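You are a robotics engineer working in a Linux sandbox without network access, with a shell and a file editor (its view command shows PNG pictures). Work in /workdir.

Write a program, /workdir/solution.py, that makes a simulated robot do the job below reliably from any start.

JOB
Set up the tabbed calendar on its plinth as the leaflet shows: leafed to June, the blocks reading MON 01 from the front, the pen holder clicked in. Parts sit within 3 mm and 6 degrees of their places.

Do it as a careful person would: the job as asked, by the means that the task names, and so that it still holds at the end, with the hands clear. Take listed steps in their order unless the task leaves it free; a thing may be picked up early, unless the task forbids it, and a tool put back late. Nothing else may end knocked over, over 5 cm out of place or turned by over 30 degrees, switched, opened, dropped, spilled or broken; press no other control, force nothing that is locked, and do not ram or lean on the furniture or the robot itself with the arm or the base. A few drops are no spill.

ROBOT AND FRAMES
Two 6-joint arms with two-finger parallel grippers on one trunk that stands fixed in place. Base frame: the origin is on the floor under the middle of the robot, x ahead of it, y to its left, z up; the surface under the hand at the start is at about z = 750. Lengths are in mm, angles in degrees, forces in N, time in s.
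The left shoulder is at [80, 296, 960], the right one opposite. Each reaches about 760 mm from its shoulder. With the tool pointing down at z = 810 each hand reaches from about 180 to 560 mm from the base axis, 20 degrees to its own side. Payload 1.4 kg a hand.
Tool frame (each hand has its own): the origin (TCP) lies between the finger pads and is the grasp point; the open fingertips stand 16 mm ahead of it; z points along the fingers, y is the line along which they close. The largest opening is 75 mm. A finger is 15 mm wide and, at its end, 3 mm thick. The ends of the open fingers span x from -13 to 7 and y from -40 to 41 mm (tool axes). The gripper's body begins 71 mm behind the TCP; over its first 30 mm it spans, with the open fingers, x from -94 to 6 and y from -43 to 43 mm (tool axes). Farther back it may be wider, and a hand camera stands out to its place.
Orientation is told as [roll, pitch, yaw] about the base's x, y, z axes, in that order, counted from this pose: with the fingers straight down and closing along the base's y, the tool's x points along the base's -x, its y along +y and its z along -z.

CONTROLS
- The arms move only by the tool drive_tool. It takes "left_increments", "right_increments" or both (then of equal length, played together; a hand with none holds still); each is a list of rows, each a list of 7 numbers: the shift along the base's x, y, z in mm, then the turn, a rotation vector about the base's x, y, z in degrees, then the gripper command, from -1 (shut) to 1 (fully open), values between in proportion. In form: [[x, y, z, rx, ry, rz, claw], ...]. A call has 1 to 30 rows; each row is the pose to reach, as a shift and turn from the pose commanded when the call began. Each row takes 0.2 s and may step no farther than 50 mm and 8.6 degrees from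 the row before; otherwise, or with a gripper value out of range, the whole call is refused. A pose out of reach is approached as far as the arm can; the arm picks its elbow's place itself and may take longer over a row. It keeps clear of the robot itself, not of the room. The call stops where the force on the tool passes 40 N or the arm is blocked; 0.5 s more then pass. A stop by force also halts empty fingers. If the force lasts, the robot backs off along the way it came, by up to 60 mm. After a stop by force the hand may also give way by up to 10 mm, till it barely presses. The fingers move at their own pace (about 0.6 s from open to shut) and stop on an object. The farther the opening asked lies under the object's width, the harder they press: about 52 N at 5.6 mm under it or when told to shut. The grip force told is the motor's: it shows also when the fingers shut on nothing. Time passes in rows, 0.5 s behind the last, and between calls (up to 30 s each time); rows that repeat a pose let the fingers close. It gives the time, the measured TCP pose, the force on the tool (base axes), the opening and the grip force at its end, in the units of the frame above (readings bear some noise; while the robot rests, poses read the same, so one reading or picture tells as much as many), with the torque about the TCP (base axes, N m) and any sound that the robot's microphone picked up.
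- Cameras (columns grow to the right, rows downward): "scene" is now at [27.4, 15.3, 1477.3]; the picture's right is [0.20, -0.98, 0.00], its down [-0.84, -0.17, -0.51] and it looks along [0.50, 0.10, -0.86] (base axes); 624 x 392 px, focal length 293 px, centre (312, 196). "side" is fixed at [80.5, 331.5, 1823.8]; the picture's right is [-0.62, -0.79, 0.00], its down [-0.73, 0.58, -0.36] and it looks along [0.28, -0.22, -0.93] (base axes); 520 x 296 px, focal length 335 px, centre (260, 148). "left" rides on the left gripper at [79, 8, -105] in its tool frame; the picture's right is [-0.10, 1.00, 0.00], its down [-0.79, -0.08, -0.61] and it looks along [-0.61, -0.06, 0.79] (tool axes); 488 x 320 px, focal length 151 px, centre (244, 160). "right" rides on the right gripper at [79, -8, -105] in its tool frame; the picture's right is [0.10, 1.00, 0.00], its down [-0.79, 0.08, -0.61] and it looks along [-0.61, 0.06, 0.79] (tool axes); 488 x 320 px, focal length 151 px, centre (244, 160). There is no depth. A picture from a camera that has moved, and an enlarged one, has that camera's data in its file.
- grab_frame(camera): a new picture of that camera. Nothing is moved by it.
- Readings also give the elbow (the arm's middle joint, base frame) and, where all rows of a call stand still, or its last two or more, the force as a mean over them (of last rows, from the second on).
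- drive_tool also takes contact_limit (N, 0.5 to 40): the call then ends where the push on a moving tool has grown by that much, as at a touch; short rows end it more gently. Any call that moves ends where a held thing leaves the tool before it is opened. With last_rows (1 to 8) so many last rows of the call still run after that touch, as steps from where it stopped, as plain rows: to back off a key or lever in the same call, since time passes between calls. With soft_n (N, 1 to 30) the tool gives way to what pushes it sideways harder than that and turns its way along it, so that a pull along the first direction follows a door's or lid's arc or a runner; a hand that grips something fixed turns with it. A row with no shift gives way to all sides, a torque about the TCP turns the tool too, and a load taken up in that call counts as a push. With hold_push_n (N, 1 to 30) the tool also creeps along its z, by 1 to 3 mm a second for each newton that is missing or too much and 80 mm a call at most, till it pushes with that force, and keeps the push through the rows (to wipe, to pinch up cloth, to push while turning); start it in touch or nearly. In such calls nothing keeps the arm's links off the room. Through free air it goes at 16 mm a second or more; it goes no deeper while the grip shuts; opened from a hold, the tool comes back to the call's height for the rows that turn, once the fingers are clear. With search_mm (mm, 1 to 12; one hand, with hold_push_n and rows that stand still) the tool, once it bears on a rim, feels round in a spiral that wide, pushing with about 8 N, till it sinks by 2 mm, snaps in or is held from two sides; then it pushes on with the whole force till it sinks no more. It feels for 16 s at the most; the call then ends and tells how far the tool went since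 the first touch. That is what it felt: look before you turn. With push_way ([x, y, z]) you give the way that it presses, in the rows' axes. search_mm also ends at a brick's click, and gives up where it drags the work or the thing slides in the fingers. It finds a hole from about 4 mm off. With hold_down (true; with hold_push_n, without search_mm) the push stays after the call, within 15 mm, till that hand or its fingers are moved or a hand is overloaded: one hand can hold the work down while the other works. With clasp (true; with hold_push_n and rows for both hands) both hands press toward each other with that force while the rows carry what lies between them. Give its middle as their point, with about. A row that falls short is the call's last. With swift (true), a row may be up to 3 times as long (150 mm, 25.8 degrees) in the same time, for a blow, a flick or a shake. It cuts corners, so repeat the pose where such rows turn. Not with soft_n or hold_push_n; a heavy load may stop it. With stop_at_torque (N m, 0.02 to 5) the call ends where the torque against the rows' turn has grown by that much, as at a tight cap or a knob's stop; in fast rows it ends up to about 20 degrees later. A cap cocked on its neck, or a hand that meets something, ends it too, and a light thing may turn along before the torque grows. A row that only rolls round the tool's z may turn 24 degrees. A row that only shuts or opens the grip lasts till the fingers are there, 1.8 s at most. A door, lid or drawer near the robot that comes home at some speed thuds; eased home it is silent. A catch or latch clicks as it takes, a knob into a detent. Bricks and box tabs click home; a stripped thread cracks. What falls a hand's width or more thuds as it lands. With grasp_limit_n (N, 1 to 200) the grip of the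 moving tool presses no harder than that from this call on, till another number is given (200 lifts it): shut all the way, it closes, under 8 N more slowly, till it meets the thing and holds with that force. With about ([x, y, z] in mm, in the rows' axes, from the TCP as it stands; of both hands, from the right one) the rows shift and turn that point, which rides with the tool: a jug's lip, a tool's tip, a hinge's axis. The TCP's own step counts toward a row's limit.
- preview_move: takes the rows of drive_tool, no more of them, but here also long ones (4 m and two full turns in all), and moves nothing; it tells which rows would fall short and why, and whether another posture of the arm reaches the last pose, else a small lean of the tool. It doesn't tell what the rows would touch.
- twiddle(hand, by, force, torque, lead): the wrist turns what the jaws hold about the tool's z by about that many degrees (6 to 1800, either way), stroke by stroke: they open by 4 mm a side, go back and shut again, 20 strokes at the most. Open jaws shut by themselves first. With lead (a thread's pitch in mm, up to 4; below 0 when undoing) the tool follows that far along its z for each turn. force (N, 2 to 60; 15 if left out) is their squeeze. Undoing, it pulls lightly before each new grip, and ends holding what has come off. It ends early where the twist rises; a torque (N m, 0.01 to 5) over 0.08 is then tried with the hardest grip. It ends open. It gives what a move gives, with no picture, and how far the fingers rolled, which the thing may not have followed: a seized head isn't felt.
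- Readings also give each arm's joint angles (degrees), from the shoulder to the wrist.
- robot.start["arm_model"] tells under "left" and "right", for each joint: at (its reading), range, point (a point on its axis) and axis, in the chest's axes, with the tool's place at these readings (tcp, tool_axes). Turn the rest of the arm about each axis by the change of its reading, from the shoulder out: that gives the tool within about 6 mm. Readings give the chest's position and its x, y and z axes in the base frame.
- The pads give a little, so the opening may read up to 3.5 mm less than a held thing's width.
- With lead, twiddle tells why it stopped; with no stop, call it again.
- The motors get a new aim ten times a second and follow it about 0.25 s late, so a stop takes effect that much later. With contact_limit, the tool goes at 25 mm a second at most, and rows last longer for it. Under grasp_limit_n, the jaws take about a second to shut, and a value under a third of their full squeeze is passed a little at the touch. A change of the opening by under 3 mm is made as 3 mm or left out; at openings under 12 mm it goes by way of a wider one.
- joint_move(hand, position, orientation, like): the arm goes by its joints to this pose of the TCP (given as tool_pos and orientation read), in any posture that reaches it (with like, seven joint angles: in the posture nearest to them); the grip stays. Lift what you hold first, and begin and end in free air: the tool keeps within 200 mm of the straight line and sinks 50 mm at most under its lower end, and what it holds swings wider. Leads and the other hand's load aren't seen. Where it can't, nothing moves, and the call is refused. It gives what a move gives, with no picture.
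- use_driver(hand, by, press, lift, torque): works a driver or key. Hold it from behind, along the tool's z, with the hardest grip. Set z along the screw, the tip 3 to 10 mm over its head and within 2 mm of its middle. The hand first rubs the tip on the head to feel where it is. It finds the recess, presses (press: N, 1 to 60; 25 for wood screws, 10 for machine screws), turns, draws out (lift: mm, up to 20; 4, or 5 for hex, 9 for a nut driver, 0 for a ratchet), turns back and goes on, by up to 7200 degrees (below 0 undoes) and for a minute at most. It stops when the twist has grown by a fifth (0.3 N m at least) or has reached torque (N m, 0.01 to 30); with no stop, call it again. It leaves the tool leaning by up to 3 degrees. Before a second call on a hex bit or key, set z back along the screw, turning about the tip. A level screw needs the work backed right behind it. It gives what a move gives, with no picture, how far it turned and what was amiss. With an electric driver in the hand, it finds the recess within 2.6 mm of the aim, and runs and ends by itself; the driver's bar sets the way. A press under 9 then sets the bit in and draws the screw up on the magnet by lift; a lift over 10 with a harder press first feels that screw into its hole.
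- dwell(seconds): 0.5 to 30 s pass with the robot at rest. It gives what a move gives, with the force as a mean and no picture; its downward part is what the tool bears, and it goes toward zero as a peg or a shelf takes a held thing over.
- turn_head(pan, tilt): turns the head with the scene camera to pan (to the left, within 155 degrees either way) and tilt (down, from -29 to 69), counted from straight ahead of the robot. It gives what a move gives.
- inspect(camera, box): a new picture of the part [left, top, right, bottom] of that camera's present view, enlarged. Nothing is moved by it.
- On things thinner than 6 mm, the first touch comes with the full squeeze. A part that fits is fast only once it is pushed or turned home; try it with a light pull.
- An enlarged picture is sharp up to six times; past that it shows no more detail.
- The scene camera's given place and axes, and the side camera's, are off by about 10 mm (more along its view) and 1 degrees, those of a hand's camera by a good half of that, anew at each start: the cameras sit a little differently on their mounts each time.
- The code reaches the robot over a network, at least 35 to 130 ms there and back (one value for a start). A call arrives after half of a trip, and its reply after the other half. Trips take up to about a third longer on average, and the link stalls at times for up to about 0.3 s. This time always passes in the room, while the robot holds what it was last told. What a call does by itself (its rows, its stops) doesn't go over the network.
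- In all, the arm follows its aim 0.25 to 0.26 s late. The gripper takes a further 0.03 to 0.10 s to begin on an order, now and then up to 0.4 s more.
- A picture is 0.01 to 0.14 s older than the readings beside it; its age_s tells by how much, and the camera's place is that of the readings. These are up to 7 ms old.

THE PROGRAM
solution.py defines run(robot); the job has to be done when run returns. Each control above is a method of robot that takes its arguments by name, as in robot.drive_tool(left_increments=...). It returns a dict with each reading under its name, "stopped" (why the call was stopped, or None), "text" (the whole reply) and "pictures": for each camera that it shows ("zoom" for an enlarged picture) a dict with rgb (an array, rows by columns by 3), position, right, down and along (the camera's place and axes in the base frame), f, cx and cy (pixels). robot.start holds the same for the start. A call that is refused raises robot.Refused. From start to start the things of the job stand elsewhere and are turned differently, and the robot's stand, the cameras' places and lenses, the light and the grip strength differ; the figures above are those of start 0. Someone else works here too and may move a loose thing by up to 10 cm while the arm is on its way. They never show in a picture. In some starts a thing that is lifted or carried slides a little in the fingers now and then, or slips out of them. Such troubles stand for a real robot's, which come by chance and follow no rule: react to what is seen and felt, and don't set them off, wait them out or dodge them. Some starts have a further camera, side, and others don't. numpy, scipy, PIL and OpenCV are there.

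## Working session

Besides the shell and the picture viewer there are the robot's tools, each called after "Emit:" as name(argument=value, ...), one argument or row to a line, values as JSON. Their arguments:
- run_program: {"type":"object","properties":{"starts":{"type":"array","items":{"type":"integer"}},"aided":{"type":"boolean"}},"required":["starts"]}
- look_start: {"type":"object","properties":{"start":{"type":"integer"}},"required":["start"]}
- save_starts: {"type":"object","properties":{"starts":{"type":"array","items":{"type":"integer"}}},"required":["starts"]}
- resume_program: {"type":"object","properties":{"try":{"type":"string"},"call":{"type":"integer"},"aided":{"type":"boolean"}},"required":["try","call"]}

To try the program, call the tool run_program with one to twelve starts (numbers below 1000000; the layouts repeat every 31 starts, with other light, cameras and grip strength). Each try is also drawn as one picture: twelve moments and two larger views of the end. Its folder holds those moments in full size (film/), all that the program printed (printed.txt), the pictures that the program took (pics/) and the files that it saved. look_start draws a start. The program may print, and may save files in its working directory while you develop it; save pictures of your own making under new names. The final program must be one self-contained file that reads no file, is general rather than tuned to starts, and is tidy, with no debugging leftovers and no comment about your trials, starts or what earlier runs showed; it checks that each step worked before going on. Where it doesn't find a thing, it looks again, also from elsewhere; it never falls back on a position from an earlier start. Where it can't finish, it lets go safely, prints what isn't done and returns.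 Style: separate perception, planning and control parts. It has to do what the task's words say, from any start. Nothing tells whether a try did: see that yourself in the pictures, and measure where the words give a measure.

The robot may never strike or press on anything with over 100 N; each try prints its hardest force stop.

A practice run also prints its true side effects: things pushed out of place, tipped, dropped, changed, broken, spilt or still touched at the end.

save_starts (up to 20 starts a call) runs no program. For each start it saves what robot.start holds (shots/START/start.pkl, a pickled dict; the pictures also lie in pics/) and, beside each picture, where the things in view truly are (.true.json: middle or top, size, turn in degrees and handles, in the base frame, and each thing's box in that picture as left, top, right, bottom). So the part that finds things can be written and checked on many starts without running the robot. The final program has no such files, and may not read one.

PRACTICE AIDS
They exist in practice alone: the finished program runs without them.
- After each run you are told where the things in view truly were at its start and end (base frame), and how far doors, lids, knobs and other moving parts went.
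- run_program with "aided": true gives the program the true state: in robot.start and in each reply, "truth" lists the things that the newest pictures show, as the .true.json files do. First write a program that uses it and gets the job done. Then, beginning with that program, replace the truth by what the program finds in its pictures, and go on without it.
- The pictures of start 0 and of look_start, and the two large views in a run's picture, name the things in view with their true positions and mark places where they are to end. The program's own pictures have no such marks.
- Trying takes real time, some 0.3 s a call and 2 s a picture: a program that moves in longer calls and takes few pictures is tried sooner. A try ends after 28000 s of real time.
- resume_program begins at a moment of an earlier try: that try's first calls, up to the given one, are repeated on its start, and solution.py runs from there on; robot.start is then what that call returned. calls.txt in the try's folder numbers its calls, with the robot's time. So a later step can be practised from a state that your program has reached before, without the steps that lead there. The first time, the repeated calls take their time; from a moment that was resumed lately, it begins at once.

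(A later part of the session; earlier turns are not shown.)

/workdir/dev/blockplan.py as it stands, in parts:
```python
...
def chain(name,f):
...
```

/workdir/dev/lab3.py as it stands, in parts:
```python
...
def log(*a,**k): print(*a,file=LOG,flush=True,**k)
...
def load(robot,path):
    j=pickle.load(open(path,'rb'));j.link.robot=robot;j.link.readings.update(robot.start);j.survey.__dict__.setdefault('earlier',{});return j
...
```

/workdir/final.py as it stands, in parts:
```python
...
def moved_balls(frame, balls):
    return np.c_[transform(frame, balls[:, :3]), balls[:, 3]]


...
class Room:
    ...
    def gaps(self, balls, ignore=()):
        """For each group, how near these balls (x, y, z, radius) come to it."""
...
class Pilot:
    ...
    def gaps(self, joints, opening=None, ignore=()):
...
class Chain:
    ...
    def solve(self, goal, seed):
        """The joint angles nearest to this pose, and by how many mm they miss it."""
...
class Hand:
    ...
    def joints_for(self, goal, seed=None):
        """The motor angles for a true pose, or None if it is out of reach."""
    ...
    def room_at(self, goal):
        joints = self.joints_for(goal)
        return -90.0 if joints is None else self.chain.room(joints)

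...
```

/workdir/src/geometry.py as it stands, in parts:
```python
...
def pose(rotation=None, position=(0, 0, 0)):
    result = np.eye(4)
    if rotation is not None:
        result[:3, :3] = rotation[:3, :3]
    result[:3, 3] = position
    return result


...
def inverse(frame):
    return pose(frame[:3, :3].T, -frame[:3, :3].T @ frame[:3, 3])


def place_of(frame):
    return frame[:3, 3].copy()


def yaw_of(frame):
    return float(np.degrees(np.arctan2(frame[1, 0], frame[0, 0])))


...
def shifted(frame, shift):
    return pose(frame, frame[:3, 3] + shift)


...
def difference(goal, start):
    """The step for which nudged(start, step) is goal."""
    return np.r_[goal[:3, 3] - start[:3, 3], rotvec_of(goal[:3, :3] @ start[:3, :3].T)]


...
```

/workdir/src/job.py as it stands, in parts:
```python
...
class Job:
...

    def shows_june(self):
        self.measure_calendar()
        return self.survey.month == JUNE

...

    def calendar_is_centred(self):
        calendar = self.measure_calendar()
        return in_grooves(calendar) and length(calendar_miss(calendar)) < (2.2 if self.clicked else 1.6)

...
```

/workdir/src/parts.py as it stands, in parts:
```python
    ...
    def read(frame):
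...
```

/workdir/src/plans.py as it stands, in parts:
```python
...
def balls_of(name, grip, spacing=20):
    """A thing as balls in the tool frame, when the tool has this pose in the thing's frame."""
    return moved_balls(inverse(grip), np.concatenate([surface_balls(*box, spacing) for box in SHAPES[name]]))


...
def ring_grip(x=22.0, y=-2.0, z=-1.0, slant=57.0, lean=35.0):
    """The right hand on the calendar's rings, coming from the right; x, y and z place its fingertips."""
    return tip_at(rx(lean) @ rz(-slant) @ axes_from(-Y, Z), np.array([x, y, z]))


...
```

View /tmp/m.png

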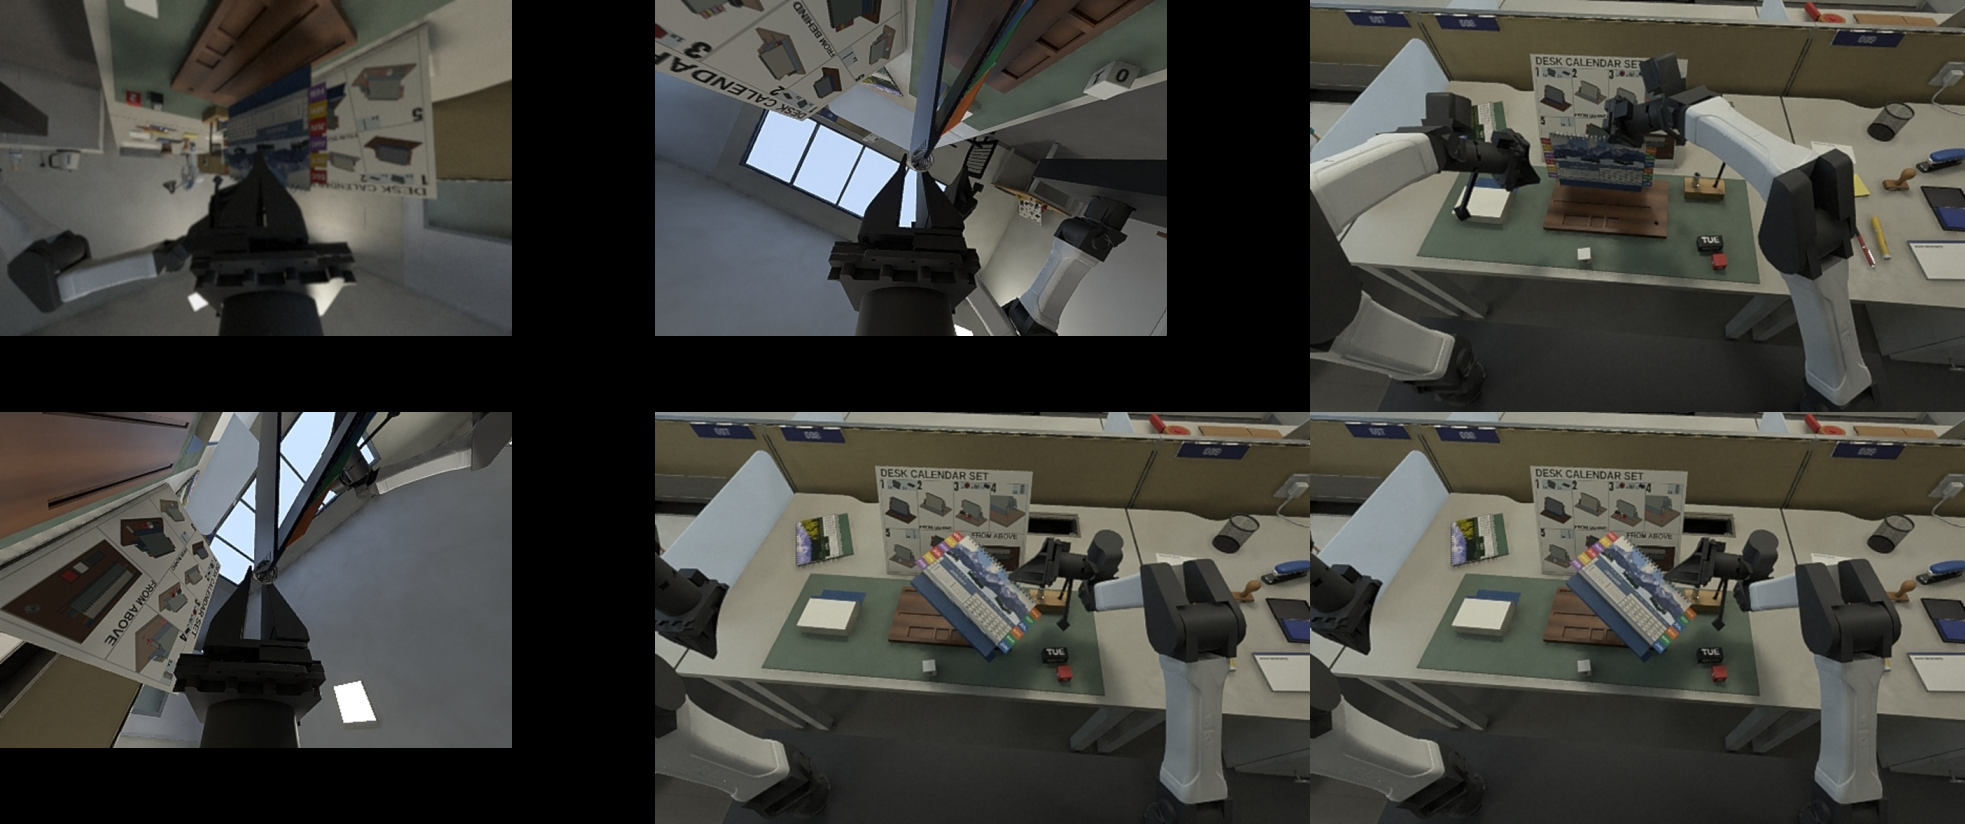

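```bash
cd /workdir && cat > /tmp/a.py <<'E'
from lab3 import *
for n in (50,153,183,190):
    j=pickle.load(open(f'/workdir/runs/092_start107/state_{n}.pkl','rb'))
    P=j.layout['plinth'];h=j.right.hand
    print(n,place_of(P),yaw_of(P),'offs',h.offsets,'q',h.joints)
    for g in (ring_grip(),j.grip):
        if g is None: continue
        for up in (0,45):
            goal=shifted(P@SETTING@g,up*Z);q=h.joints_for(goal)
            print('   ',up,difference(g,ring_grip()),q,h.room_at(goal),h.chain.solve(shifted(goal,-h.offsets[6:]),h.chain.rest))
print(h.chain.low,h.chain.high)
E
./py /tmp/a.py; awk '$1>=92 && $1<=147' runs/092_start107/joints.txt | awk '{printf "%s n%s | q %s %s %s %s %s %s | aim-q %.2f %.2f %.2f %.2f %.2f %.2f | lead %.2f %.2f %.2f %.2f %.2f %.2f\n",$1,$3,$12,$13,$14,$15,$16,$17,$18-$12,$19-$13,$20-$14,$21-$15,$22-$16,$23-$17,($30+$36)/2,($31+$37)/2,($32+$38)/2,($33+$39)/2,($34+$40)/2,($35+$41)/2}'
```

```text
50 [513.5 120.3 773. ] -90.89323408003418 offs [ -0.4   0.5   0.   -4.3   0.2  -5.8 -20.9  12.7   2.6] q [-38.1  11.   85.3  87.1  89.7 -32.6]
    0 [0. 0. 0. 0. 0. 0.] [ 31.1  49.3  60.2  24.1  52.1 -46. ] 34.197530587421895 (array([ 30.7,  49.9,  60.2,  19.8,  52.3, -51.9]), 0.0026713322422713837)
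    45 [0. 0. 0. 0. 0. 0.] [ 31.1  49.   50.6  34.1  52.1 -46. ] 24.59541359877972 (array([ 30.7,  49.5,  50.6,  29.8,  52.3, -51.9]), 0.00672868687398315)
153 [513.5 120.2 773. ] -90.8784889880841 offs [ -0.4   0.5   0.   -4.3   0.2  -5.8 -20.9  12.7   2.6] q [-38.1  11.9  85.3  86.8  89.6 -32.8]
    0 [0. 0. 0. 0. 0. 0.] [ 31.1  49.3  60.2  24.1  52.1 -46. ] 34.175245749883054 (array([ 30.7,  49.9,  60.2,  19.9,  52.3, -51.9]), 0.0026776432306310667)
    45 [0. 0. 0. 0. 0. 0.] [ 31.1  49.   50.6  34.1  52.1 -46. ] 24.56775152577589 (array([ 30.7,  49.5,  50.6,  29.8,  52.3, -51.9]), 0.0067526990185203285)
    0 [ 0.8  5.4  1.2 -6.5  0.8 -1.2] [ 30.   53.5  50.3  32.9  47.9 -43.1] 24.346781358364474 (array([ 29.5,  54. ,  50.4,  28.6,  48.1, -48.9]), 0.008018461349964968)
    45 [ 0.8  5.4  1.2 -6.5  0.8 -1.2] [ 30.   55.3  36.7  44.7  47.9 -43.1] 10.6871499788014 (array([ 29.5,  55.8,  36.7,  40.4,  48.1, -48.9]), 0.006934234493574704)
183 [513.5 120.2 773. ] -90.8784889880841 offs [ -0.4   0.5   0.   -4.3   0.2  -5.8 -20.9  12.7   2.6] q [ -13.    23.9   86.1   69.9   31.9 -107.2]
    0 [0. 0. 0. 0. 0. 0.] [ 31.1  49.3  60.2  24.1  52.1 -46. ] 34.175245749883054 (array([ 30.7,  49.9,  60.2,  19.9,  52.3, -51.9]), 0.0026776432306310667)
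    45 [0. 0. 0. 0. 0. 0.] [ 31.1  49.   50.6  34.1  52.1 -46. ] 24.56775152577589 (array([ 30.7,  49.5,  50.6,  29.8,  52.3, -51.9]), 0.0067526990185203285)
    0 [-3.8  4.3 -1.8 -8.9 -1.   3. ] [ 30.9  63.   29.3  49.5  50.8 -44.3] 3.3191582514825413 (array([ 30.5,  63.5,  29.3,  45.2,  51. , -50.1]), 0.010897782095650595)
    45 [-3.8  4.3 -1.8 -8.9 -1.   3. ] None -90.0 (array([ 30.5,  70.8,   5. ,  61.3,  51.1, -49.6]), 10.7590250307364)
190 [514.4 120.5 773. ] -90.73677388519175 offs [ -0.4   0.5   0.   -4.3   0.2  -5.8 -20.9  12.7   2.6] q [ 10.1  52.   92.2 -58.8  15.   69.7]
    0 [0. 0. 0. 0. 0. 0.] [ 31.1  49.7  59.5  24.6  51.9 -46.2] 33.488209310956236 (array([ 30.7,  50.3,  59.5,  20.3,  52.2, -52. ]), 0.002973577701944021)
    45 [0. 0. 0. 0. 0. 0.] [ 31.1  49.4  49.7  34.6  51.9 -46.2] 23.72898532333369 (array([ 30.7,  50. ,  49.7,  30.3,  52.2, -52. ]), 0.007790173970478953)
    0 [-3.8  4.3 -1.8 -9.4 -2.1  2.5] [ 31.   62.7  29.9  48.6  51.2 -42.8] 3.8738764957956846 (array([ 30.5,  63.3,  29.9,  44.3,  51.4, -48.7]), 0.008912524030842093)
    45 [-3.8  4.3 -1.8 -9.4 -2.1  2.5] None -90.0 (array([ 30.6,  70.9,   4.9,  60.8,  51.5, -48.2]), 10.239139378696615)
[-148.  -88.    2.  -88.    2. -118.] [173. 118. 175.  88. 178. 118.]
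92 n3 | q 30.311 54.057 46.034 37.83 49.784 -42.32 | aim-q 0.23 -2.09 0.05 -2.47 -1.53 0.23 | lead -0.00 -0.44 -0.92 -1.15 -0.60 -0.12
93 n1 | q 30.295 53.614 46.115 37.588 49.0 -42.247 | aim-q 0.03 -2.02 -1.15 -2.17 -1.31 -0.19 | lead 0.01 -0.93 -1.07 -1.32 -0.87 -0.12
94 n1 | q 30.269 53.494 44.608 38.375 49.213 -42.336 | aim-q 0.04 -0.93 -0.88 -2.20 -1.07 -0.03 | lead 0.01 -1.05 -1.07 -1.41 -0.86 -0.12
95 n1 | q 30.348 53.491 44.74 38.472 49.213 -42.865 | aim-q 0.48 0.06 -1.13 -1.51 -0.86 -0.21 | lead 0.01 -1.05 -1.01 -1.41 -0.86 -0.12
96 n1 | q 30.217 53.636 45.537 37.445 49.069 -41.998 | aim-q 0.18 -1.09 -0.48 -1.93 -0.71 0.25 | lead 0.05 -0.94 -1.01 -1.41 -0.86 -0.04
97 n1 | q 30.163 53.541 45.71 37.359 48.844 -42.276 | aim-q 0.11 -0.85 -1.18 -1.33 -1.39 -0.46 | lead 0.05 -0.94 -1.03 -1.40 -0.86 -0.05
99 n1 | q 30.009 53.737 46.763 36.433 48.358 -43.23 | aim-q -0.26 -0.20 -0.21 -2.27 -1.58 -0.41 | lead 0.05 -0.94 -1.03 -1.40 -0.87 -0.08
100 n1 | q 30.293 53.703 47.106 36.197 48.28 -43.342 | aim-q 0.35 -0.90 -1.34 -1.23 -0.87 -0.51 | lead 0.08 -0.92 -1.02 -1.45 -0.94 -0.10
101 n1 | q 30.077 53.678 47.275 36.105 48.368 -43.92 | aim-q -0.20 -0.90 -1.17 -1.37 -1.03 -0.15 | lead 0.04 -0.92 -1.02 -1.45 -0.94 -0.12
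102 n1 | q 30.172 53.696 47.188 36.239 48.018 -43.976 | aim-q -0.01 -0.95 -0.92 -1.59 -1.58 0.04 | lead 0.09 -0.92 -1.02 -1.45 -0.94 -0.02
103 n1 | q 30.039 53.555 47.503 35.676 48.045 -43.183 | aim-q -0.25 -0.79 -1.32 -1.82 -1.01 0.28 | lead 0.09 -0.92 -1.02 -1.45 -0.98 -0.02
105 n1 | q 29.849 53.933 47.952 35.047 47.902 -43.256 | aim-q -0.25 0.11 -0.19 -2.45 -1.58 0.27 | lead 0.08 -0.92 -1.02 -1.45 -0.98 -0.01
106 n1 | q 29.926 54.6 47.13 36.049 47.961 -43.366 | aim-q 0.01 -0.39 -0.18 -2.54 -1.06 0.12 | lead 0.08 -0.80 -1.00 -1.54 -1.00 0.01
107 n1 | q 30.005 54.614 46.791 35.883 47.983 -43.286 | aim-q 0.01 -0.86 -0.65 -2.48 -1.02 -0.07 | lead 0.08 -0.84 -1.00 -1.54 -1.00 0.01
108 n1 | q 30.135 54.591 46.819 35.954 48.071 -43.339 | aim-q -0.05 -0.82 -1.02 -1.66 -0.36 0.06 | lead 0.08 -0.84 -1.00 -1.58 -1.00 0.01
109 n1 | q 30.045 54.546 46.785 36.058 48.212 -43.315 | aim-q 0.17 -0.80 -0.95 -1.70 -0.20 -0.02 | lead 0.08 -0.84 -1.00 -1.58 -0.97 0.01
110 n1 | q 29.983 54.549 46.303 36.377 48.263 -43.462 | aim-q 0.15 -0.84 -0.51 -1.91 -0.95 -0.37 | lead 0.08 -0.84 -1.00 -1.58 -0.90 0.01
112 n1 | q 29.885 54.444 44.831 37.758 47.849 -43.25 | aim-q 0.08 -1.98 -0.18 -2.20 -1.33 0.32 | lead 0.08 -0.84 -1.00 -1.58 -0.90 -0.03
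113 n1 | q 29.954 54.503 44.88 36.962 47.95 -43.249 | aim-q 0.02 0.37 -0.95 -1.76 -0.96 -0.08 | lead 0.09 -0.76 -0.91 -1.73 -0.86 -0.08
114 n1 | q 30.04 54.553 46.041 36.56 47.886 -43.375 | aim-q 0.01 -0.74 -0.88 -1.22 -0.80 0.05 | lead 0.09 -0.68 -0.91 -1.62 -0.86 -0.08
115 n1 | q 29.888 54.377 46.164 36.651 47.961 -43.047 | aim-q -0.23 -1.65 -1.06 -1.73 -0.93 0.15 | lead 0.09 -0.68 -0.96 -1.62 -0.86 -0.08
116 n1 | q 30.01 54.433 46.219 36.139 47.935 -42.945 | aim-q -0.03 -0.79 -1.77 -1.13 -0.83 -0.20 | lead 0.10 -0.73 -0.96 -1.62 -0.86 -0.10
117 n1 | q 29.831 54.431 46.227 36.293 47.523 -43.003 | aim-q -0.46 -0.73 -0.97 -1.78 -1.64 -0.04 | lead 0.10 -0.73 -0.97 -1.62 -0.86 -0.10
119 n1 | q 30.059 54.242 46.82 35.533 48.359 -43.392 | aim-q 0.08 -2.14 -0.15 -1.80 -0.60 -0.16 | lead 0.02 -0.73 -0.97 -1.62 -0.92 -0.10
120 n1 | q 29.939 53.659 47.044 36.494 48.3 -43.409 | aim-q 0.10 -1.77 -1.11 -1.24 -0.96 -0.00 | lead -0.02 -0.97 -0.91 -1.41 -1.02 -0.02
121 n1 | q 29.996 53.728 46.922 36.562 48.329 -43.278 | aim-q -0.08 -1.01 -0.78 -2.51 -1.05 0.53 | lead -0.02 -0.94 -0.91 -1.50 -1.02 -0.02
122 n1 | q 30.004 53.806 46.741 36.547 48.354 -43.416 | aim-q -0.03 -1.02 -0.72 -2.51 -1.04 0.19 | lead -0.02 -0.94 -0.91 -1.64 -1.02 0.05
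123 n1 | q 30.001 53.827 46.27 36.573 48.373 -43.202 | aim-q -0.02 -0.96 -0.44 -2.55 -1.04 0.40 | lead -0.02 -0.94 -0.91 -1.71 -1.02 0.05
124 n1 | q 30.048 54.255 45.985 36.814 48.302 -43.18 | aim-q -0.07 -0.24 -0.63 -1.98 -0.95 0.02 | lead -0.02 -0.94 -0.91 -1.74 -1.02 0.05
126 n2 | q 29.926 54.351 47.462 34.893 47.761 -43.184 | aim-q -0.06 -0.16 0.13 -2.49 -1.63 0.12 | lead -0.02 -0.97 -0.91 -1.74 -1.02 0.05
127 n1 | q 29.838 54.91 47.37 35.088 47.508 -43.211 | aim-q 0.07 -0.19 -0.74 -1.94 -1.60 0.07 | lead -0.02 -0.91 -0.84 -1.74 -1.04 0.05
128 n1 | q 30.136 54.976 46.353 35.923 47.584 -43.188 | aim-q 0.11 -2.16 0.20 -2.59 -1.12 0.03 | lead -0.02 -0.96 -0.84 -1.74 -1.04 0.05
129 n1 | q 29.931 54.852 46.437 35.825 48.141 -43.1 | aim-q 0.11 -0.81 -0.91 -1.65 -0.62 -0.04 | lead -0.10 -0.93 -0.84 -1.74 -1.04 0.05
130 n1 | q 30.19 55.128 46.157 36.032 48.165 -43.114 | aim-q 0.21 -0.16 -0.55 -1.95 -1.11 0.06 | lead -0.10 -0.93 -0.84 -1.74 -1.09 0.05
132 n1 | q 29.919 54.765 47.369 34.81 47.602 -43.24 | aim-q -0.07 -2.84 1.41 -3.26 -1.40 0.17 | lead -0.10 -0.94 -0.84 -1.74 -1.09 0.05
133 n1 | q 29.91 54.664 47.501 35.27 47.425 -43.379 | aim-q -0.04 -1.04 -0.79 -2.21 -1.70 0.18 | lead -0.05 -1.13 -0.67 -1.75 -1.04 0.05
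134 n1 | q 30.031 54.626 47.633 34.644 47.446 -42.845 | aim-q -0.17 -1.10 -0.79 -2.21 -1.10 0.27 | lead -0.05 -1.13 -0.67 -1.75 -1.08 0.05
135 n1 | q 29.92 54.714 47.341 34.929 47.399 -43.354 | aim-q 0.06 -1.22 -0.37 -2.05 -1.03 -0.18 | lead -0.05 -1.13 -0.67 -1.75 -1.08 0.02
136 n1 | q 29.859 54.699 47.456 34.81 47.339 -43.086 | aim-q 0.01 -1.12 -0.78 -1.64 -1.02 0.26 | lead -0.05 -1.13 -0.67 -1.75 -1.08 0.04
137 n1 | q 29.948 54.755 47.34 34.9 47.327 -43.059 | aim-q 0.11 -1.19 -0.54 -1.85 -1.07 -0.01 | lead -0.05 -1.13 -0.67 -1.75 -1.08 0.02
139 n1 | q 29.832 54.168 48.572 33.965 47.764 -43.18 | aim-q -0.12 -2.24 0.13 -2.28 -0.66 -0.26 | lead -0.06 -1.13 -0.67 -1.75 -1.08 0.02
140 n1 | q 29.774 54.242 47.617 34.753 46.903 -43.241 | aim-q 0.01 -1.25 0.31 -2.52 -1.08 0.08 | lead -0.05 -1.17 -0.65 -1.73 -1.12 0.02
141 n1 | q 29.836 54.789 47.029 35.082 47.338 -43.216 | aim-q -0.11 -0.44 -0.06 -2.05 -0.40 -0.01 | lead -0.05 -1.17 -0.65 -1.73 -0.85 0.02
142 n1 | q 29.829 54.822 45.721 36.049 47.615 -42.904 | aim-q -0.04 -1.21 0.66 -2.69 -0.47 0.21 | lead -0.05 -1.18 -0.65 -1.73 -0.86 0.02
143 n1 | q 29.896 55.844 44.707 36.828 47.537 -43.078 | aim-q -0.11 -0.66 0.36 -2.50 -0.81 0.12 | lead -0.05 -1.18 -0.65 -1.73 -0.89 -0.05
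144 n1 | q 29.941 55.936 43.261 37.832 47.684 -43.305 | aim-q -0.09 -1.28 0.80 -2.73 -1.03 -0.31 | lead -0.05 -1.19 -0.65 -1.73 -0.89 -0.05
146 n4 | q 29.992 53.422 49.918 33.215 47.823 -43.263 | aim-q -0.06 -2.10 0.74 -2.94 -0.53 0.33 | lead -0.05 -1.19 -0.65 -1.73 -0.89 -0.09
147 n1 | q 29.99 53.556 49.375 34.437 48.045 -43.421 | aim-q 0.00 -0.13 0.53 -1.21 -0.22 0.16 | lead 0.00 0.00 0.00 0.00 0.00 0.00
```

```bash
cd /workdir; sed -n 139,146p runs/092_start107/calls.txt | cut -c1-250
```

```text
139 169.0 s drive_tool
140 169.8 s drive_tool
141 170.6 s drive_tool
142 171.4 s drive_tool
143 172.2 s drive_tool
144 173.1 s drive_tool
145 173.2 s inspect
146 175.9 s drive_tool
```

```bash
cd /workdir && cat > /tmp/a.py <<'E'
from lab3 import *
import glob,re
for d in sorted(glob.glob('/workdir/runs/0[5-9]*')):
    if not os.path.exists(d+'/log.txt'): continue
    L=open(d+'/log.txt').read()
    m=re.search(r'## stand_calendar None  call (\d+).*\n(?: \[.*\n)*## calendar_stands (\w+) (.*) call (\d+) t \S+ (.*)',L)
    if not m: continue
    try: j=pickle.load(open(f'{d}/state_{m.group(4)}.pkl','rb'))
    except Exception as e: continue
    n=L[:m.start()].count('watch_calendar')//2
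    P=j.layout['plinth'];h=j.right.hand
    print(d[14:],'P',place_of(P)[:2].round(),round(yaw_of(P)),'mv' if 'move_plinth' in L else '  ','n',n,'g',difference(j.grip,ring_grip()).round(),'room nom',round(h.room_at(shifted(P@SETTING@ring_grip(),45*Z))),'act',[round(h.room_at(shifted(P@SETTING@j.grip,u*Z))) for u in(0,45)],m.group(2),m.group(5)[:26])
E
./py /tmp/a.py | tail -48
```

```text
071_start48 P [458. -48.] -91    n 3 g [-1.  4.  3. -1.  1. -1.] room nom 38 act [37, 37] True cale[ 1.3  4.4 -0.8] 0/76
071_start49 P [466. -33.] -91    n 3 g [ 4.  3. -1. -1.  0. -1.] room nom 43 act [42, 42] True cale[ 1.6  3.7 -0.8] 0/76
071_start50 P [522. -89.] -89    n 3 g [ 2.  5.  2. -3.  0. -0.] room nom 36 act [35, 35] True cale[ 2.6  1.7 -0.8] 0/76
071_start62 P [461. 126.] -90    n 3 g [ 4.  5. -2. -5. -0. -0.] room nom 48 act [49, 41] True cale[ 2.6  3.7 -0.8] 0/76
071_start64 P [464. -89.] -90    n 4 g [ 3.  3.  2. -2.  1. -1.] room nom 39 act [37, 37] True cale[ 2.6  0.7 -0.8] 0/76
071_start66 P [474. -60.] -89    n 5 g [ 3.  6.  2. -4. -0. -0.] room nom 38 act [37, 37] True cale[ 3.8  2.9 -0.8] 0/77
071_start67 P [461.  85.] -91    n 4 g [ 2.  5. -1. -8.  1. -2.] room nom 52 act [46, 46] True cale[ 1.6  4.7 -0.8] 0/77
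071_start74 P [407.   9.] -90    n 3 g [ 1.  3.  0. -1. -0. -0.] room nom 47 act [46, 46] True cale[ 2.6  1.7 -0.8] 1/76
071_start75 P [ 398. -101.] -91    n 3 g [ 3.  6. -1. -2.  1. -1.] room nom 38 act [35, 35] True cale[ 1.6  3.7 -0.8] 0/76
071_start77 P [455. -39.] -90    n 3 g [ 4.  4.  0. -3. -1. -0.] room nom 42 act [41, 41] True cale[ 2.6  2.7 -0.8] 0/76
075_start24 P [529. -93.] -91    n 3 g [ 6.  5. -0. -2.  1. -2.] room nom 38 act [35, 35] False cale[ 1.6  4.7 -0.8] 0/76
075_start29 P [504. 222.] -92    n 8 g [ 0.  6.  2. -2.  1. -0.] room nom 2 act [15, -90] True cale[ 2.2  1.2 -0.8] 0/76
079_start21 P [465.  75.] -89    n 4 g [ 3.  5. -1. -3.  0. -0.] room nom 49 act [47, 47] True cale[ 1.8  3.  -0.8] 0/76
079_start24 P [521. -94.] -90    n 4 g [ 3.  4.  0. -2.  0. -1.] room nom 38 act [37, 37] True cale[ 1.6  4.7 -0.8] 0/76
079_start29 P [516. 148.] -89 mv n 4 g [ 2.  4. -2. -4.  1. -1.] room nom 26 act [28, 17] True cale[ 3.8  1.9 -0.8] 0/76
079_start60 P [515. 124.] -90 mv n 4 g [ 3.  3.  1. -5. -0. -1.] room nom 25 act [28, 16] True cale[ 0.6  1.7 -0.8] 1/76
087_start100 P [472.  61.] -89    n 5 g [ 1.  4.  0. -5.  0. -1.] room nom 46 act [43, 43] True cale[ 2.6  1.7 -0.8] 0/76
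087_start101 P [450. -80.] -91    n 4 g [ 4.  4. -1. -1.  0. -0.] room nom 38 act [37, 37] True cale[ 1.6  3.7 -0.8] 0/76
087_start102 P [460.  33.] -89    n 3 g [ 3.  3. -2. -5.  0. -1.] room nom 47 act [44, 44] True cale[ 0.6  4.7 -0.8] 1/76
087_start93 P [483. 119.] -91    n 5 g [ 3.  5. -1. -5.  3. -5.] room nom 48 act [47, 47] True cale[ 2.6  1.7 -0.8] 0/76
087_start94 P [441.  72.] -94    n 6 g [ 0.  5.  0. -5.  1. -0.] room nom 56 act [53, 53] True cale[ 3.6  2.8 -0.8] 0/76
087_start95 P [452. -87.] -90 mv n 3 g [-0.  3.  2. -4.  1. -1.] room nom 39 act [37, 37] True cale[ 2.6  3.7 -0.8] 0/76
087_start96 P [506.  37.] -90    n 5 g [ 1.  5.  0. -2.  1. -1.] room nom 47 act [45, 45] True cale[ 3.6  0.7 -0.8] 0/76
087_start97 P [456. -47.] -88    n 5 g [  2.   4.  -0. -17.   3.  -6.] room nom 38 act [26, 26] True cale[ 1.9  4.  -0.8] 0/76
087_start98 P [465.  99.] -90    n 3 g [ 3.  4. -1. -3.  0. -1.] room nom 52 act [50, 50] True cale[ 0.6  4.7 -0.8] 0/76
087_start99 P [480. 142.] -90    n 5 g [ 5.  6. -0. -4.  0. -1.] room nom 14 act [20, 2] False cale[ 2.6  1.7 -0.8] 1/76
092_start103 P [469.  71.] -90    n 5 g [ 2.  5. -1. -3. -0. -1.] room nom 49 act [47, 47] True cale[ 0.6  2.7 -0.8] 0/76
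092_start104 P [471.  64.] -90    n 3 g [-0.  4.  0. -4.  1. -0.] room nom 48 act [46, 46] True cale[ 2.6  3.7 -0.8] 0/76
092_start105 P [417. -11.] -90 mv n 3 g [ 3.  3.  1. -1.  0. -0.] room nom 48 act [47, 47] True cale[ 3.6  3.7 -0.8] 0/76
092_start106 P [417. -77.] -89    n 4 g [ 2.  6.  2. -1.  3. -4.] room nom 37 act [32, 32] True cale[ 1.6  2.7 -0.8] 0/76
092_start107 P [513. 120.] -91    n 8 g [ 1.  5.  1. -7.  1. -1.] room nom 25 act [24, 11] False cale[ 6.6 -6.3  0.2] 0/80
092_start108 P [461. -50.] -91 mv n 4 g [ 1.  6.  0. -1.  0. -0.] room nom 42 act [41, 41] True cale[ 1.6  3.7 -0.8] -1/76
092_start109 P [425. 105.] -89    n 5 g [ 2.  6. -2. -1.  1. -1.] room nom 52 act [49, 49] True cale[ 0.8  3.  -0.8] 0/76
092_start110 P [468. -59.] -91    n 6 g [ 4.  4. -1. -4.  0. -0.] room nom 38 act [36, 36] True cale[ 2.3  3.4 -0.8] 1/76
092_start99 P [495.  39.] -90    n 6 g [ 2.  4.  1. -4.  0. -0.] room nom 45 act [43, 43] True cale[ 0.6  3.7 -0.8] 0/76/tmp/a.py:8: DeprecationWarning: Pickle, copy, and deepcopy support will be removed from itertools in Python 3.14.
  try: j=pickle.load(open(f'{d}/state_{m.group(4)}.pkl','rb'))
```

```bash
cd /workdir && grep -E "take_by|swing_open|watch_cal|stand_cal|calendar_stands" runs/087_start97/log.txt | cut -c1-130; cat > /tmp/a.py <<'E'
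from lab3 import *
import glob
for d in ('079_start29','079_start60','092_start107','087_start99','087_start95','092_start105','092_start108'):
    f=sorted(glob.glob(f'/workdir/runs/{d}/state_*.pkl'),key=lambda s:int(s.split('_')[-1][:-4]))[1]
    j=pickle.load(open(f,'rb'));pad=j.layout['pad'];h=j.right.hand
    print(d,place_of(pad),place_of(inverse(pad)@j.layout['plinth']))
    body=balls_of('plinth',np.eye(4))
    for y in (25,5,-15,-40):
        print('   ',y,[(round(h.room_at(shifted(e@SETTING@ring_grip(),45*Z))),round(min(j.layout.gaps(moved_balls(e,body),('plinth','desk')).values()))) for x in (37,15,60,85) for e in [pad@pose(rz(0),[x,y,18])]])
E
./py /tmp/a.py 2>/dev/null
```

```text
## calendar_stands False  call 49 t 62.7 
 [50] take_by_rings 0.87 202 [-9.3 -1.8 -3.   1.8  1.  -3.6] sp [0.1 0.2 0.3]
 [51] take_by_rings 0.82 196 [ 2.5 -3.4 -2.1  0.1  0.  -0.7] sp [0.2 0.2 0.1]
 [52] swing_open 0.82 200 [-4.5  5.3  1.5 -3.1 -2.1 -0.5] sp [0.3 0.1 0.3]
 [53] watch_calendar 0.87 205 [ 2.   0.5 -8.2 -1.2 -5.8 -0.5] sp [0.4 0.3 0.2]
 [54] watch_calendar 0.75 123 [ 1.8  0.7 -2.6  0.2 -0.2  0.2] sp [0.2 0.2 0.3]
 [55] watch_calendar 0.86 204 [ 0.2  0.8 -3.2 -0.7  0.9  0.2] sp [0.3 0.2 0.2]
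 [56] watch_calendar 0.8 82 [ 1.6  0.5 -2.6  0.1 -0.3  0.1] sp [0.2 0.3 0.4]
## TROUBLE stand_calendar the calendar's back board has swung in call 101 t 137.6 [0.0, 11.2]
## calendar_stands False  call 108 t 144.0 cale[ 2.8  1.  39.2] 0/76
 [61] swing_open 0.8 195 [-6.1  0.9 -1.5 -5.8 -4.9  1.2] sp [0.3 0.1 0.3]
 [62] watch_calendar 0.88 199 [ 0.1 -0.6 -2.5  0.7 -2.8  0.1] sp [0.4 0.3 0.2]
 [63] watch_calendar 0.75 122 [ 1.3  0.4 -2.5  0.2 -0.4  0.1] sp [0.2 0.3 0.3]
 [64] watch_calendar 0.84 198 [ 0.3 -0.3 -2.2  0.2 -0.5 -0. ] sp [0.4 0.2 0.2]
 [65] watch_calendar 0.72 86 [ 1.3  0.6 -2.5  0.1 -0.4  0.1] sp [0.2 0.3 0.4]
 [66] watch_calendar 0.86 205 [ 0.2  0.4 -1.9  0.2 -0.3  0.2] sp [0.3 0.2 0.2]
 [67] watch_calendar 0.79 81 [ 1.2  0.7 -2.5  0.2 -0.2  0.1] sp [0.2 0.3 0.5]
## stand_calendar None  call 131 t 178.8 
## calendar_stands True [ 2.3  3.8 -0. ] m0 call 134 t 186.2 cale[ 1.9  4.  -0.8] 0/76
079_start29 [491.1 183.5 755. ] [-36.9  12.2  18. ]
    25 [(26, 43), (18, 24), (33, 24), (38, -1)]
    5 [(36, 43), (29, 24), (41, 24), (46, -1)]
    -15 [(43, 43), (38, 24), (48, 24), (50, 0)]
    -40 [(52, 43), (47, 24), (54, 35), (52, 25)]
079_start60 [489.5 161.9 755. ] [-35.9  10.7  18. ]
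    25 [(24, 43), (16, 24), (31, 26), (36, 1)]
    5 [(34, 43), (27, 24), (39, 26), (44, 1)]
    -15 [(42, 43), (36, 24), (47, 26), (50, 1)]
    -40 [(51, 43), (45, 24), (53, 35), (51, 24)]
092_start107 [481.5 156.3 755. ] [35.5 32.4 18. ]
    25 [(29, 44), (22, 26), (35, 21), (39, -4)]
    5 [(38, 25), (32, 25), (43, 21), (47, -4)]
    -15 [(46, 5), (41, 6), (50, 5), (48, 4)]
    -40 [(54, -6), (50, -8), (52, -10), (50, -12)]
087_start99 [464.9  75.8 755. ] [21.5 29.8 18. ]
    25 [(46, 45), (47, 25), (44, 22), (42, -3)]
    5 [(46, 45), (48, 25), (44, 22), (42, -3)]
    -15 [(47, 45), (49, 25), (45, 22), (43, 2)]
    -40 [(48, 45), (50, 25), (46, 35), (44, 27)]
087_start95 [422.9 -51.  755. ] [ 7.  42.7 18. ]
    25 [(38, 28), (40, 26), (35, 21), (30, -4)]
    5 [(39, 8), (41, 7), (36, 9), (30, -4)]
    -15 [(39, -7), (41, -7), (36, -11), (30, -9)]
    -40 [(40, -9), (42, -6), (37, -12), (31, -12)]
092_start105 [388.   28.4 755. ] [-20.8  36.2  18. ]
    25 [(49, 43), (51, 23), (46, 24), (43, -1)]
    5 [(50, 43), (52, 23), (47, 24), (44, -1)]
    -15 [(51, 43), (54, 23), (48, 25), (45, 7)]
    -40 [(50, 43), (53, 23), (48, 40), (47, 31)]
092_start108 [435.4 -14.1 755. ] [33.3 16.1 18. ]
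    25 [(42, 45), (44, 25), (40, 22), (38, -3)]
    5 [(42, 45), (45, 25), (40, 22), (38, -3)]
    -15 [(43, 45), (45, 25), (41, 23), (38, 5)]
    -40 [(44, 45), (47, 25), (42, 35), (39, 10)]
```

```bash
cd /workdir && for d in runs/079* runs/087* runs/092*; do echo -n "$(basename $d): "; grep -E "^## (calendar_stands True|shows_june True|calendar_is_centred)" $d/log.txt | sed -E 's/## ([a-z_]+) (True|False) \[ *([-0-9.]+) +([-0-9.]+).*cale\[ *([-0-9.]+) +([-0-9.]+) +[-0-9.]+\] ([-0-9]+)\/.*/\1 \3,\4(\5,\6)/; s/calendar_stands/S/; s/shows_june/J/; s/calendar_is_centred/c/' | grep -v "^J" | tr '\n' ' '; echo; done
```

```text
079_start21: S 1.8,1.9(1.8,3.) c 0.5,-0.6(0.8,-1.) c 0.5,-0.4(0.8,-1.) 
079_start24: S 2.1,3.5(1.6,4.7) c -0.7,-0.5(-1.4,0.7) c -0.7,-0.5(-0.4,-0.3) 
079_start29: S 3.4,1.2(3.8,1.9) c 1.3,-0.5(1.8,-1.) c 1.3,-0.3(0.8,-1.) 
079_start60: S 0.6,0.7(0.6,1.7) c -1.6,-1.4(-1.4,-0.3) c 0.5,-0.3(0.6,0.7) c 0.7,-0.5(1.8,1.) c 0.6,-0.6(1.8,1.) c 0.7,-0.5(1.8,1.) 
087_start100: S 2.4,1.4(2.6,1.7) c 0.2,-0.4(0.6,-0.3) c 0.1,-0.3(-0.4,-0.3) 
087_start101: S 2.3,4.4(1.6,3.7) c -0.4,0.3(-0.4,-0.3) c -0.5,0.3(-0.4,0.7) 
087_start102: S 1.1,3.9(0.6,4.7) c -0.3,0.7(-0.4,1.7) c -0.5,0.6(-0.4,0.7) 
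087_start93: S 1.7,1.(2.6,1.7) c 0.5,-0.9(0.6,-0.3) c 0.5,-0.8(0.6,-0.3) 
087_start94: S 3.2,2.3(3.6,2.8) c 2.5,-0.4(2.8,-0.3) c 0.5,-0.2(0.7,0.6) c 0.5,-0.2(0.7,0.6) 
087_start95: S 2.7,3.3(2.6,3.7) c -0.5,0.3(-1.4,0.7) c -0.5,0.4(-1.4,0.7) 
087_start96: S 3.5,0.1(3.6,0.7) c 0.7,-0.7(1.6,-0.3) c 0.8,-0.5(0.6,-0.3) 
087_start97: S 2.3,3.8(1.9,4.) c 0.,0.(-0.2,0.) c -0.,0.1(-0.2,1.) 
087_start98: S 1.1,3.6(0.6,4.7) c -1.5,-0.2(-1.4,0.7) c -1.5,-0.2(-1.4,0.7) 
087_start99: 
092_start103: S 1.3,2.2(0.6,2.7) c -0.5,-0.8(-0.4,-0.3) c -0.5,-0.8(-0.4,-0.3) 
092_start104: S 2.5,3.6(2.6,3.7) c -0.2,-0.1(-0.4,-0.3) c -0.3,-0.(-0.4,0.7) 
092_start105: S 3.7,2.9(3.6,3.7) c -0.4,0.5(-0.4,1.7) c -0.6,0.5(-0.4,0.7) 
092_start106: S 2.1,3.1(1.6,2.7) c -0.5,0.7(-1.4,0.7) c -0.6,0.6(-1.4,0.7) 
092_start107: 
092_start108: S 2.6,2.9(1.6,3.7) c 1.2,0.(0.6,-0.3) c 1.2,-0.1(1.6,-0.3) 
092_start109: S 1.4,2.3(0.8,3.) c -1.6,-0.1(-2.2,1.) c -1.6,-0.(-2.2,1.) c -1.6,-0.(-1.2,1.) 
092_start110: S 2.6,3.4(2.3,3.4) c -1.9,0.7(-1.6,0.4) c -1.9,0.7(-1.6,0.4) c -0.4,0.8(-0.6,0.4) c -0.5,1.1(-0.6,1.4) 
092_start111: 
092_start99: S 1.4,3.7(0.6,3.7) c -2.,0.4(-2.4,0.7) c -1.9,0.3(-2.4,0.7) c 0.9,1.5(0.6,2.7) c 0.9,1.6(0.6,2.7) c 0.1,2.5(-0.4,2.7) c 0.1,2.5(-0.4,2.7) c 0.1,2.5(-0.4,2.7) c 0.1,2.5(-0.4,2.7) c 0.1,2.5(0.6,2.7) c 0.1,2.5(0.6,2.7) c 0.1,2.5(0.6,2.7) 
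```

```bash
cd /workdir && sed -n 140,215p src/parts.py; ls runs/092_start99/film | head -20; ls runs/092_start99 | grep -v "^dbg\|^view\|^state\|^hover"
```

```text
        corners = tab_corners(month)
        for k in range(4):
            a, b = corners[k], corners[(k + 1) % 4]
            edges.rim([a, b], Z, unit(corners.mean(0) - (a + b) / 2), chroma(TAB_COLOURS[month % 6]))
    return edges


def ear_edges():
    """The left ear of the back board, in that board's frame."""
    corners = np.array([[-HALF_WIDTH, EAR_TOP, 0], [-EAR_END, EAR_TOP, 0], [-EAR_END, FOOT, 0], [-60, FOOT, 0]]) - HINGE[1] * Y
    edges = Edges(7)
    for k, inward in enumerate((-Y, X, Y)):
        edges.rim(corners[k:k + 2], Z, inward, BOARD_TINT)
    return edges


def spread_of(view, calendar):
    """How far (degrees) the back board is swung out, as its left ear shows past the front board."""
    for box in (([-HALF_WIDTH, FOOT, -3], [HALF_WIDTH, 0, 0]), ([-TAB_END, PAGE_FOOT, 0], [TAB_END, 0, 4])):
        view.hide(transform(calendar, box_corners(*box)), 1)
    angles = np.arange(0, SPREAD + 3, 0.25)
    scores = rank_poses(view, ear_edges(), [calendar @ offset(*HINGE) @ pose(rx(angle)) for angle in angles], 0.7)
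    return float(angles[scores.argmax()])


def tab_square(month):
    corners = tab_corners(month)
    return pose(rx(-1.5), corners.mean(0) + np.sign(corners[0, 0]) * X)


def printed_calendar(view, frame, month):
    """The calendar's front at this month, with the print that a view shows of its tabs and its page."""
    tabs = [tab_square(each) for each in range(month, 12)]
    page = [pose(rx(-1.5), [x, y, page_height(month, y)]) for x in range(-96, 97, 16) for y in range(-126, -15, 15)]
    squares = np.array(tabs + page)
    patterns = flat_pictures(view, frame @ squares, Prints.HALF)
    grain = [cv2.cornerMinEigenVal(pattern.mean(-1), 13)[Prints.HALF, Prints.HALF] for pattern in patterns[len(tabs):]]
    chosen = [*range(len(tabs)), *len(tabs) + np.argsort(grain)[-45:]]
    model = calendar_edges(month)
    model.prints = Prints(squares[chosen], [patterns[k] for k in chosen])
    return model


def tab_shows(view, prints, frame, month):
    """Whether a month's tab, with its colour and its name, lies in front."""
    tab = prints[month:month + 1]
    likeness = max((found[2] for found in tab.matches(view, frame, 2)), default=0)
    colour = flat_pictures(view, frame @ tab.squares, Prints.HALF)[0].mean((0, 1))
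    return likeness > 0.6 and chroma(colour) @ chroma(tab.patterns[0].mean((0, 1))) > 0.85


# Letters as strokes between the points of a 9 x 9 grid. A face is given by its turn from the
# block's top, its text, the height and middle of that text, and each letter's middle and width.
STROKES = {"0": "30 11 04 17 38 58 77 84 71 50 30", "1": "06 48 40,00 80", "2": "06 17 38 58 77 86 75 22 00 80",
           "3": "07 38 58 87 86 54 34,54 83 81 50 30 01", "5": "78 18 04 35 55 84 82 71 50 30 01",
           "7": "08 88 87 54 30", "M": "00 08 18 40 78 88 80", "N": "00 08 80 88", "T": "08 88,48 40",
           "U": "08 03 11 30 50 71 83 88", "E": "88 08 00 80,04 74", "W": "08 20 48 60 88",
           "D": "00 08 48 77 84 71 40 00", "O": "30 11 04 17 38 58 77 84 71 50 30", "H": "00 08,80 88,04 84"}
SIDES = [rz(90 * k) @ rx(90) for k in range(4)]
FACES = {"weekday": [(SIDES[0], "MON", 13.6, 2.0, [(-14.7, 13.5), (0.7, 13.7), (15.6, 11.7)]),
                     (np.eye(3), "TUE", 15.6, 2.0, [(-15.4, 13.2), (-0.6, 13.0), (15.1, 12.5)]),
                     (SIDES[2], "WED", 13.6, 2.0, [(-13.7, 18.5), (1.9, 10.7), (14.9, 11.0)]),
                     (rx(180), "THU", 15.0, 2.0, [(-15.6, 12.8), (-1.0, 12.6), (15.0, 12.6)])],
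         **{name: [(side, digit, 17.0, 2.2, [(0, 12)]) for side, digit in zip(SIDES, digits)]
            for name, digits in (("white", "0123"), ("red", "1257"))}}
BLOCK_COLOURS = {"weekday": np.array([30.0, 30, 32]), "white": np.array([210.0, 208, 200]), "red": np.array([170.0, 40, 42])}
CLEAR_READING = 0.2
BLOCK_TINTS = {"weekday": DARKER, "white": PLAIN, "red": chroma(BLOCK_COLOURS["red"])}


def block_lettering(name):
    ink = np.full(3, 25.0 if name == "white" else 210.0) - BLOCK_COLOURS[name]
    squares, patterns = [], []
    for rotation, text, height, level, places in FACES[name]:
        face = np.zeros((8 * 31, 8 * 63), np.float32)
        for letter, (middle, width) in zip(text, places):
00_0s.png
01_34s.png
02_65s.png
03_103s.png
04_144s.png
05_181s.png
06_256s.png
07_318s.png
08_395s.png
09_546s.png
10_610s.png
11_621s.png
calls.txt
film
film.png
joints.txt
log.txt
pics
printed.txt
solution.py
trace.txt
```

```bash
cd /workdir && grep -n "FINGERTIP =" src/*.py; grep -E "take_by|swing_open|watch_cal|stand_cal|calendar_stands" runs/092_start111/log.txt | cut -c1-130 | head -14; ./tr 092_start111 74 93; grep -l "slipped\|not to be seen in the hand" runs/0[5-9]*/printed.txt | while read f; do echo $f $(grep -c DROPPED $(dirname $f)/log.txt 2>/dev/null) $(grep "slipped\|in the hand" $f | sort | uniq -c | tr '\n' ' '); done | awk '$2==0 || $2!~/^[0-9]+$/' | cut -c1-160
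```

```text
src/parts.py:299:FINGERTIP = np.array([-3.0, 0, 16])
## calendar_stands False  call 48 t 60.2 
 [46] take_by_rings 0.86 196 [-1.5 -2.4 -2.7  0.9 -0.2 -0.6] wk 0.77
 [47] take_by_rings 0.81 180 [ 3.7 -3.4 -3.7  0.1  0.6 -0.7] wk 0.67
 [48] swing_open 0.85 206 [-4.8  4.6  1.6 -0.2 -0.4  1. ] wk 0.77
## TROUBLE stand_calendar the calendar slipped from the right hand call 91 t 121.2 [0.0, 0.0]
## calendar_stands False  call 102 t 133.3 cale[ 2.6  1.7 -0.8] 0/77
## TROUBLE stand_calendar the calendar is nowhere to be seen call 164 t 233.7 [0.0, 0.0]
## calendar_stands False  call 165 t 233.7 cale[ 2.6  1.7 -0.8] 0/77
## TROUBLE stand_calendar the calendar is nowhere to be seen call 227 t 322.4 [0.0, 0.0]
## calendar_stands False  call 228 t 322.4 cale[ 2.6  1.7 -0.8] 0/77
## TROUBLE stand_calendar the calendar is nowhere to be seen call 290 t 403.5 [0.0, 0.0]
## calendar_stands False  call 291 t 403.5 cale[ 2.6  1.7 -0.8] 0/77
## TROUBLE stand_calendar the calendar is nowhere to be seen call 352 t 487.4 [0.0, 0.0]
## calendar_stands False  call 353 t 487.4 cale[ 2.6  1.7 -0.8] 0/77
74 95.0 r 1 settle/settle [539.9, -39.2, 948.9] [91.9, -41.8, -16.1] w 50.0 0.2 F [-1.7, -0.8, -0.1] 
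75 95.7 r 1 settle/settle [538.9, -38.2, 945.9] [91.3, -41.8, -15.5] w 50.0 0.0 F [-4.1, -1.7, -0.1] 
76 96.6 r 1 settle/settle [540.9, -38.8, 948.5] [91.8, -41.8, -16.4] w 50.0 0.1 F [2.2, 0.5, -0.9] 
77 97.3 r 1 settle/settle [538.5, -39.0, 945.5] [91.0, -41.5, -15.1] w 50.0 0.0 F [-1.7, -0.6, -0.4] 
 settled False [1.4 0.8 1.3 0.6 -0.1 -0.2]
78 98.6 r 3 close_in/glide [520.2, -21.1, 945.5] [91.8, -41.3, -15.8] w 50.0 0.1 F [-0.2, -0.2, 0.2] 
79 99.3 r 1 settle/settle [518.5, -21.2, 946.8] [92.1, -41.1, -15.5] w 50.0 0.0 F [0.0, -0.3, 0.9] 
 settled True [0.4 0.1 0.8 -0.2 -0.3 -0.5]
80 100.3 r 1 take_by_rings/open_to [518.5, -21.1, 947.5] [92.3, -41.4, -15.6] w 11.2 60.1 F [0.0, 0.2, 0.6] 
81 101.0 l 1 let_go/relax [469.5, 171.8, 976.8] [-77.8, -15.0, 17.1] w 3.7 60.3 F [-0.1, 0.5, -1.1] 
82 102.0 l 1 let_go/open_to [469.1, 171.4, 976.5] [-77.7, -15.0, 17.0] w 39.8 0.5 F [2.0, 0.5, -0.5] 
83 103.5 l 4 let_go/glide [444.3, 237.0, 993.6] [-78.4, -15.3, 17.4] w 39.8 0.0 F [-0.3, -0.9, -0.4] 
84 106.7 l 13 park/go [258.7, 485.0, 1012.5] [-2.4, 2.7, -1.4] w 39.8 0.1 F [1.2, 0.0, -1.1] 
86 111.8 r 18 carry_to/go [518.0, -45.9, 983.9] [4.3, -71.0, 67.2] w 11.2 60.1 F [3.7, 0.8, -4.5] 
87 114.5 r 11 carry_to/go [493.9, -59.4, 975.3] [-34.3, -49.2, 116.8] w 11.2 59.8 F [2.0, 0.5, -1.5] 
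88 115.5 l 1 set_in_grooves/open_to [257.9, 485.6, 1013.0] [-2.4, 2.8, -1.7] w 0.0 45.8 F [-0.1, -1.1, -0.5] 
89 118.8 l 12 set_in_grooves/go [405.5, 114.7, 941.3] [-37.0, -35.1, -6.9] w 0.0 46.0 F [1.9, 0.8, 0.5] 
90 119.9 r 3 set_in_grooves/glide [497.9, -53.9, 966.3] [-37.8, -50.0, 120.9] w 11.6 0.1 F [-0.4, -0.1, 0.0] 
91 121.2 r 1 settle/settle [500.4, -53.3, 968.6] [-39.2, -49.9, 122.1] w 0.0 46.3 F [-0.7, -0.1, -0.5] stopped in row 1 (right hand): the held thing left the tool; the co
 settled False [-2.9 -2.6 0.6 -0.5 0.1 -0.5]
runs/070_start45/printed.txt 0 1 Trouble: the pen holder slipped from the fingers.
runs/071_start62/printed.txt 0 1 Trouble: the white cube slipped from the right hand.
runs/092_start111/printed.txt 0 1 Trouble: the calendar slipped from the right hand.
```

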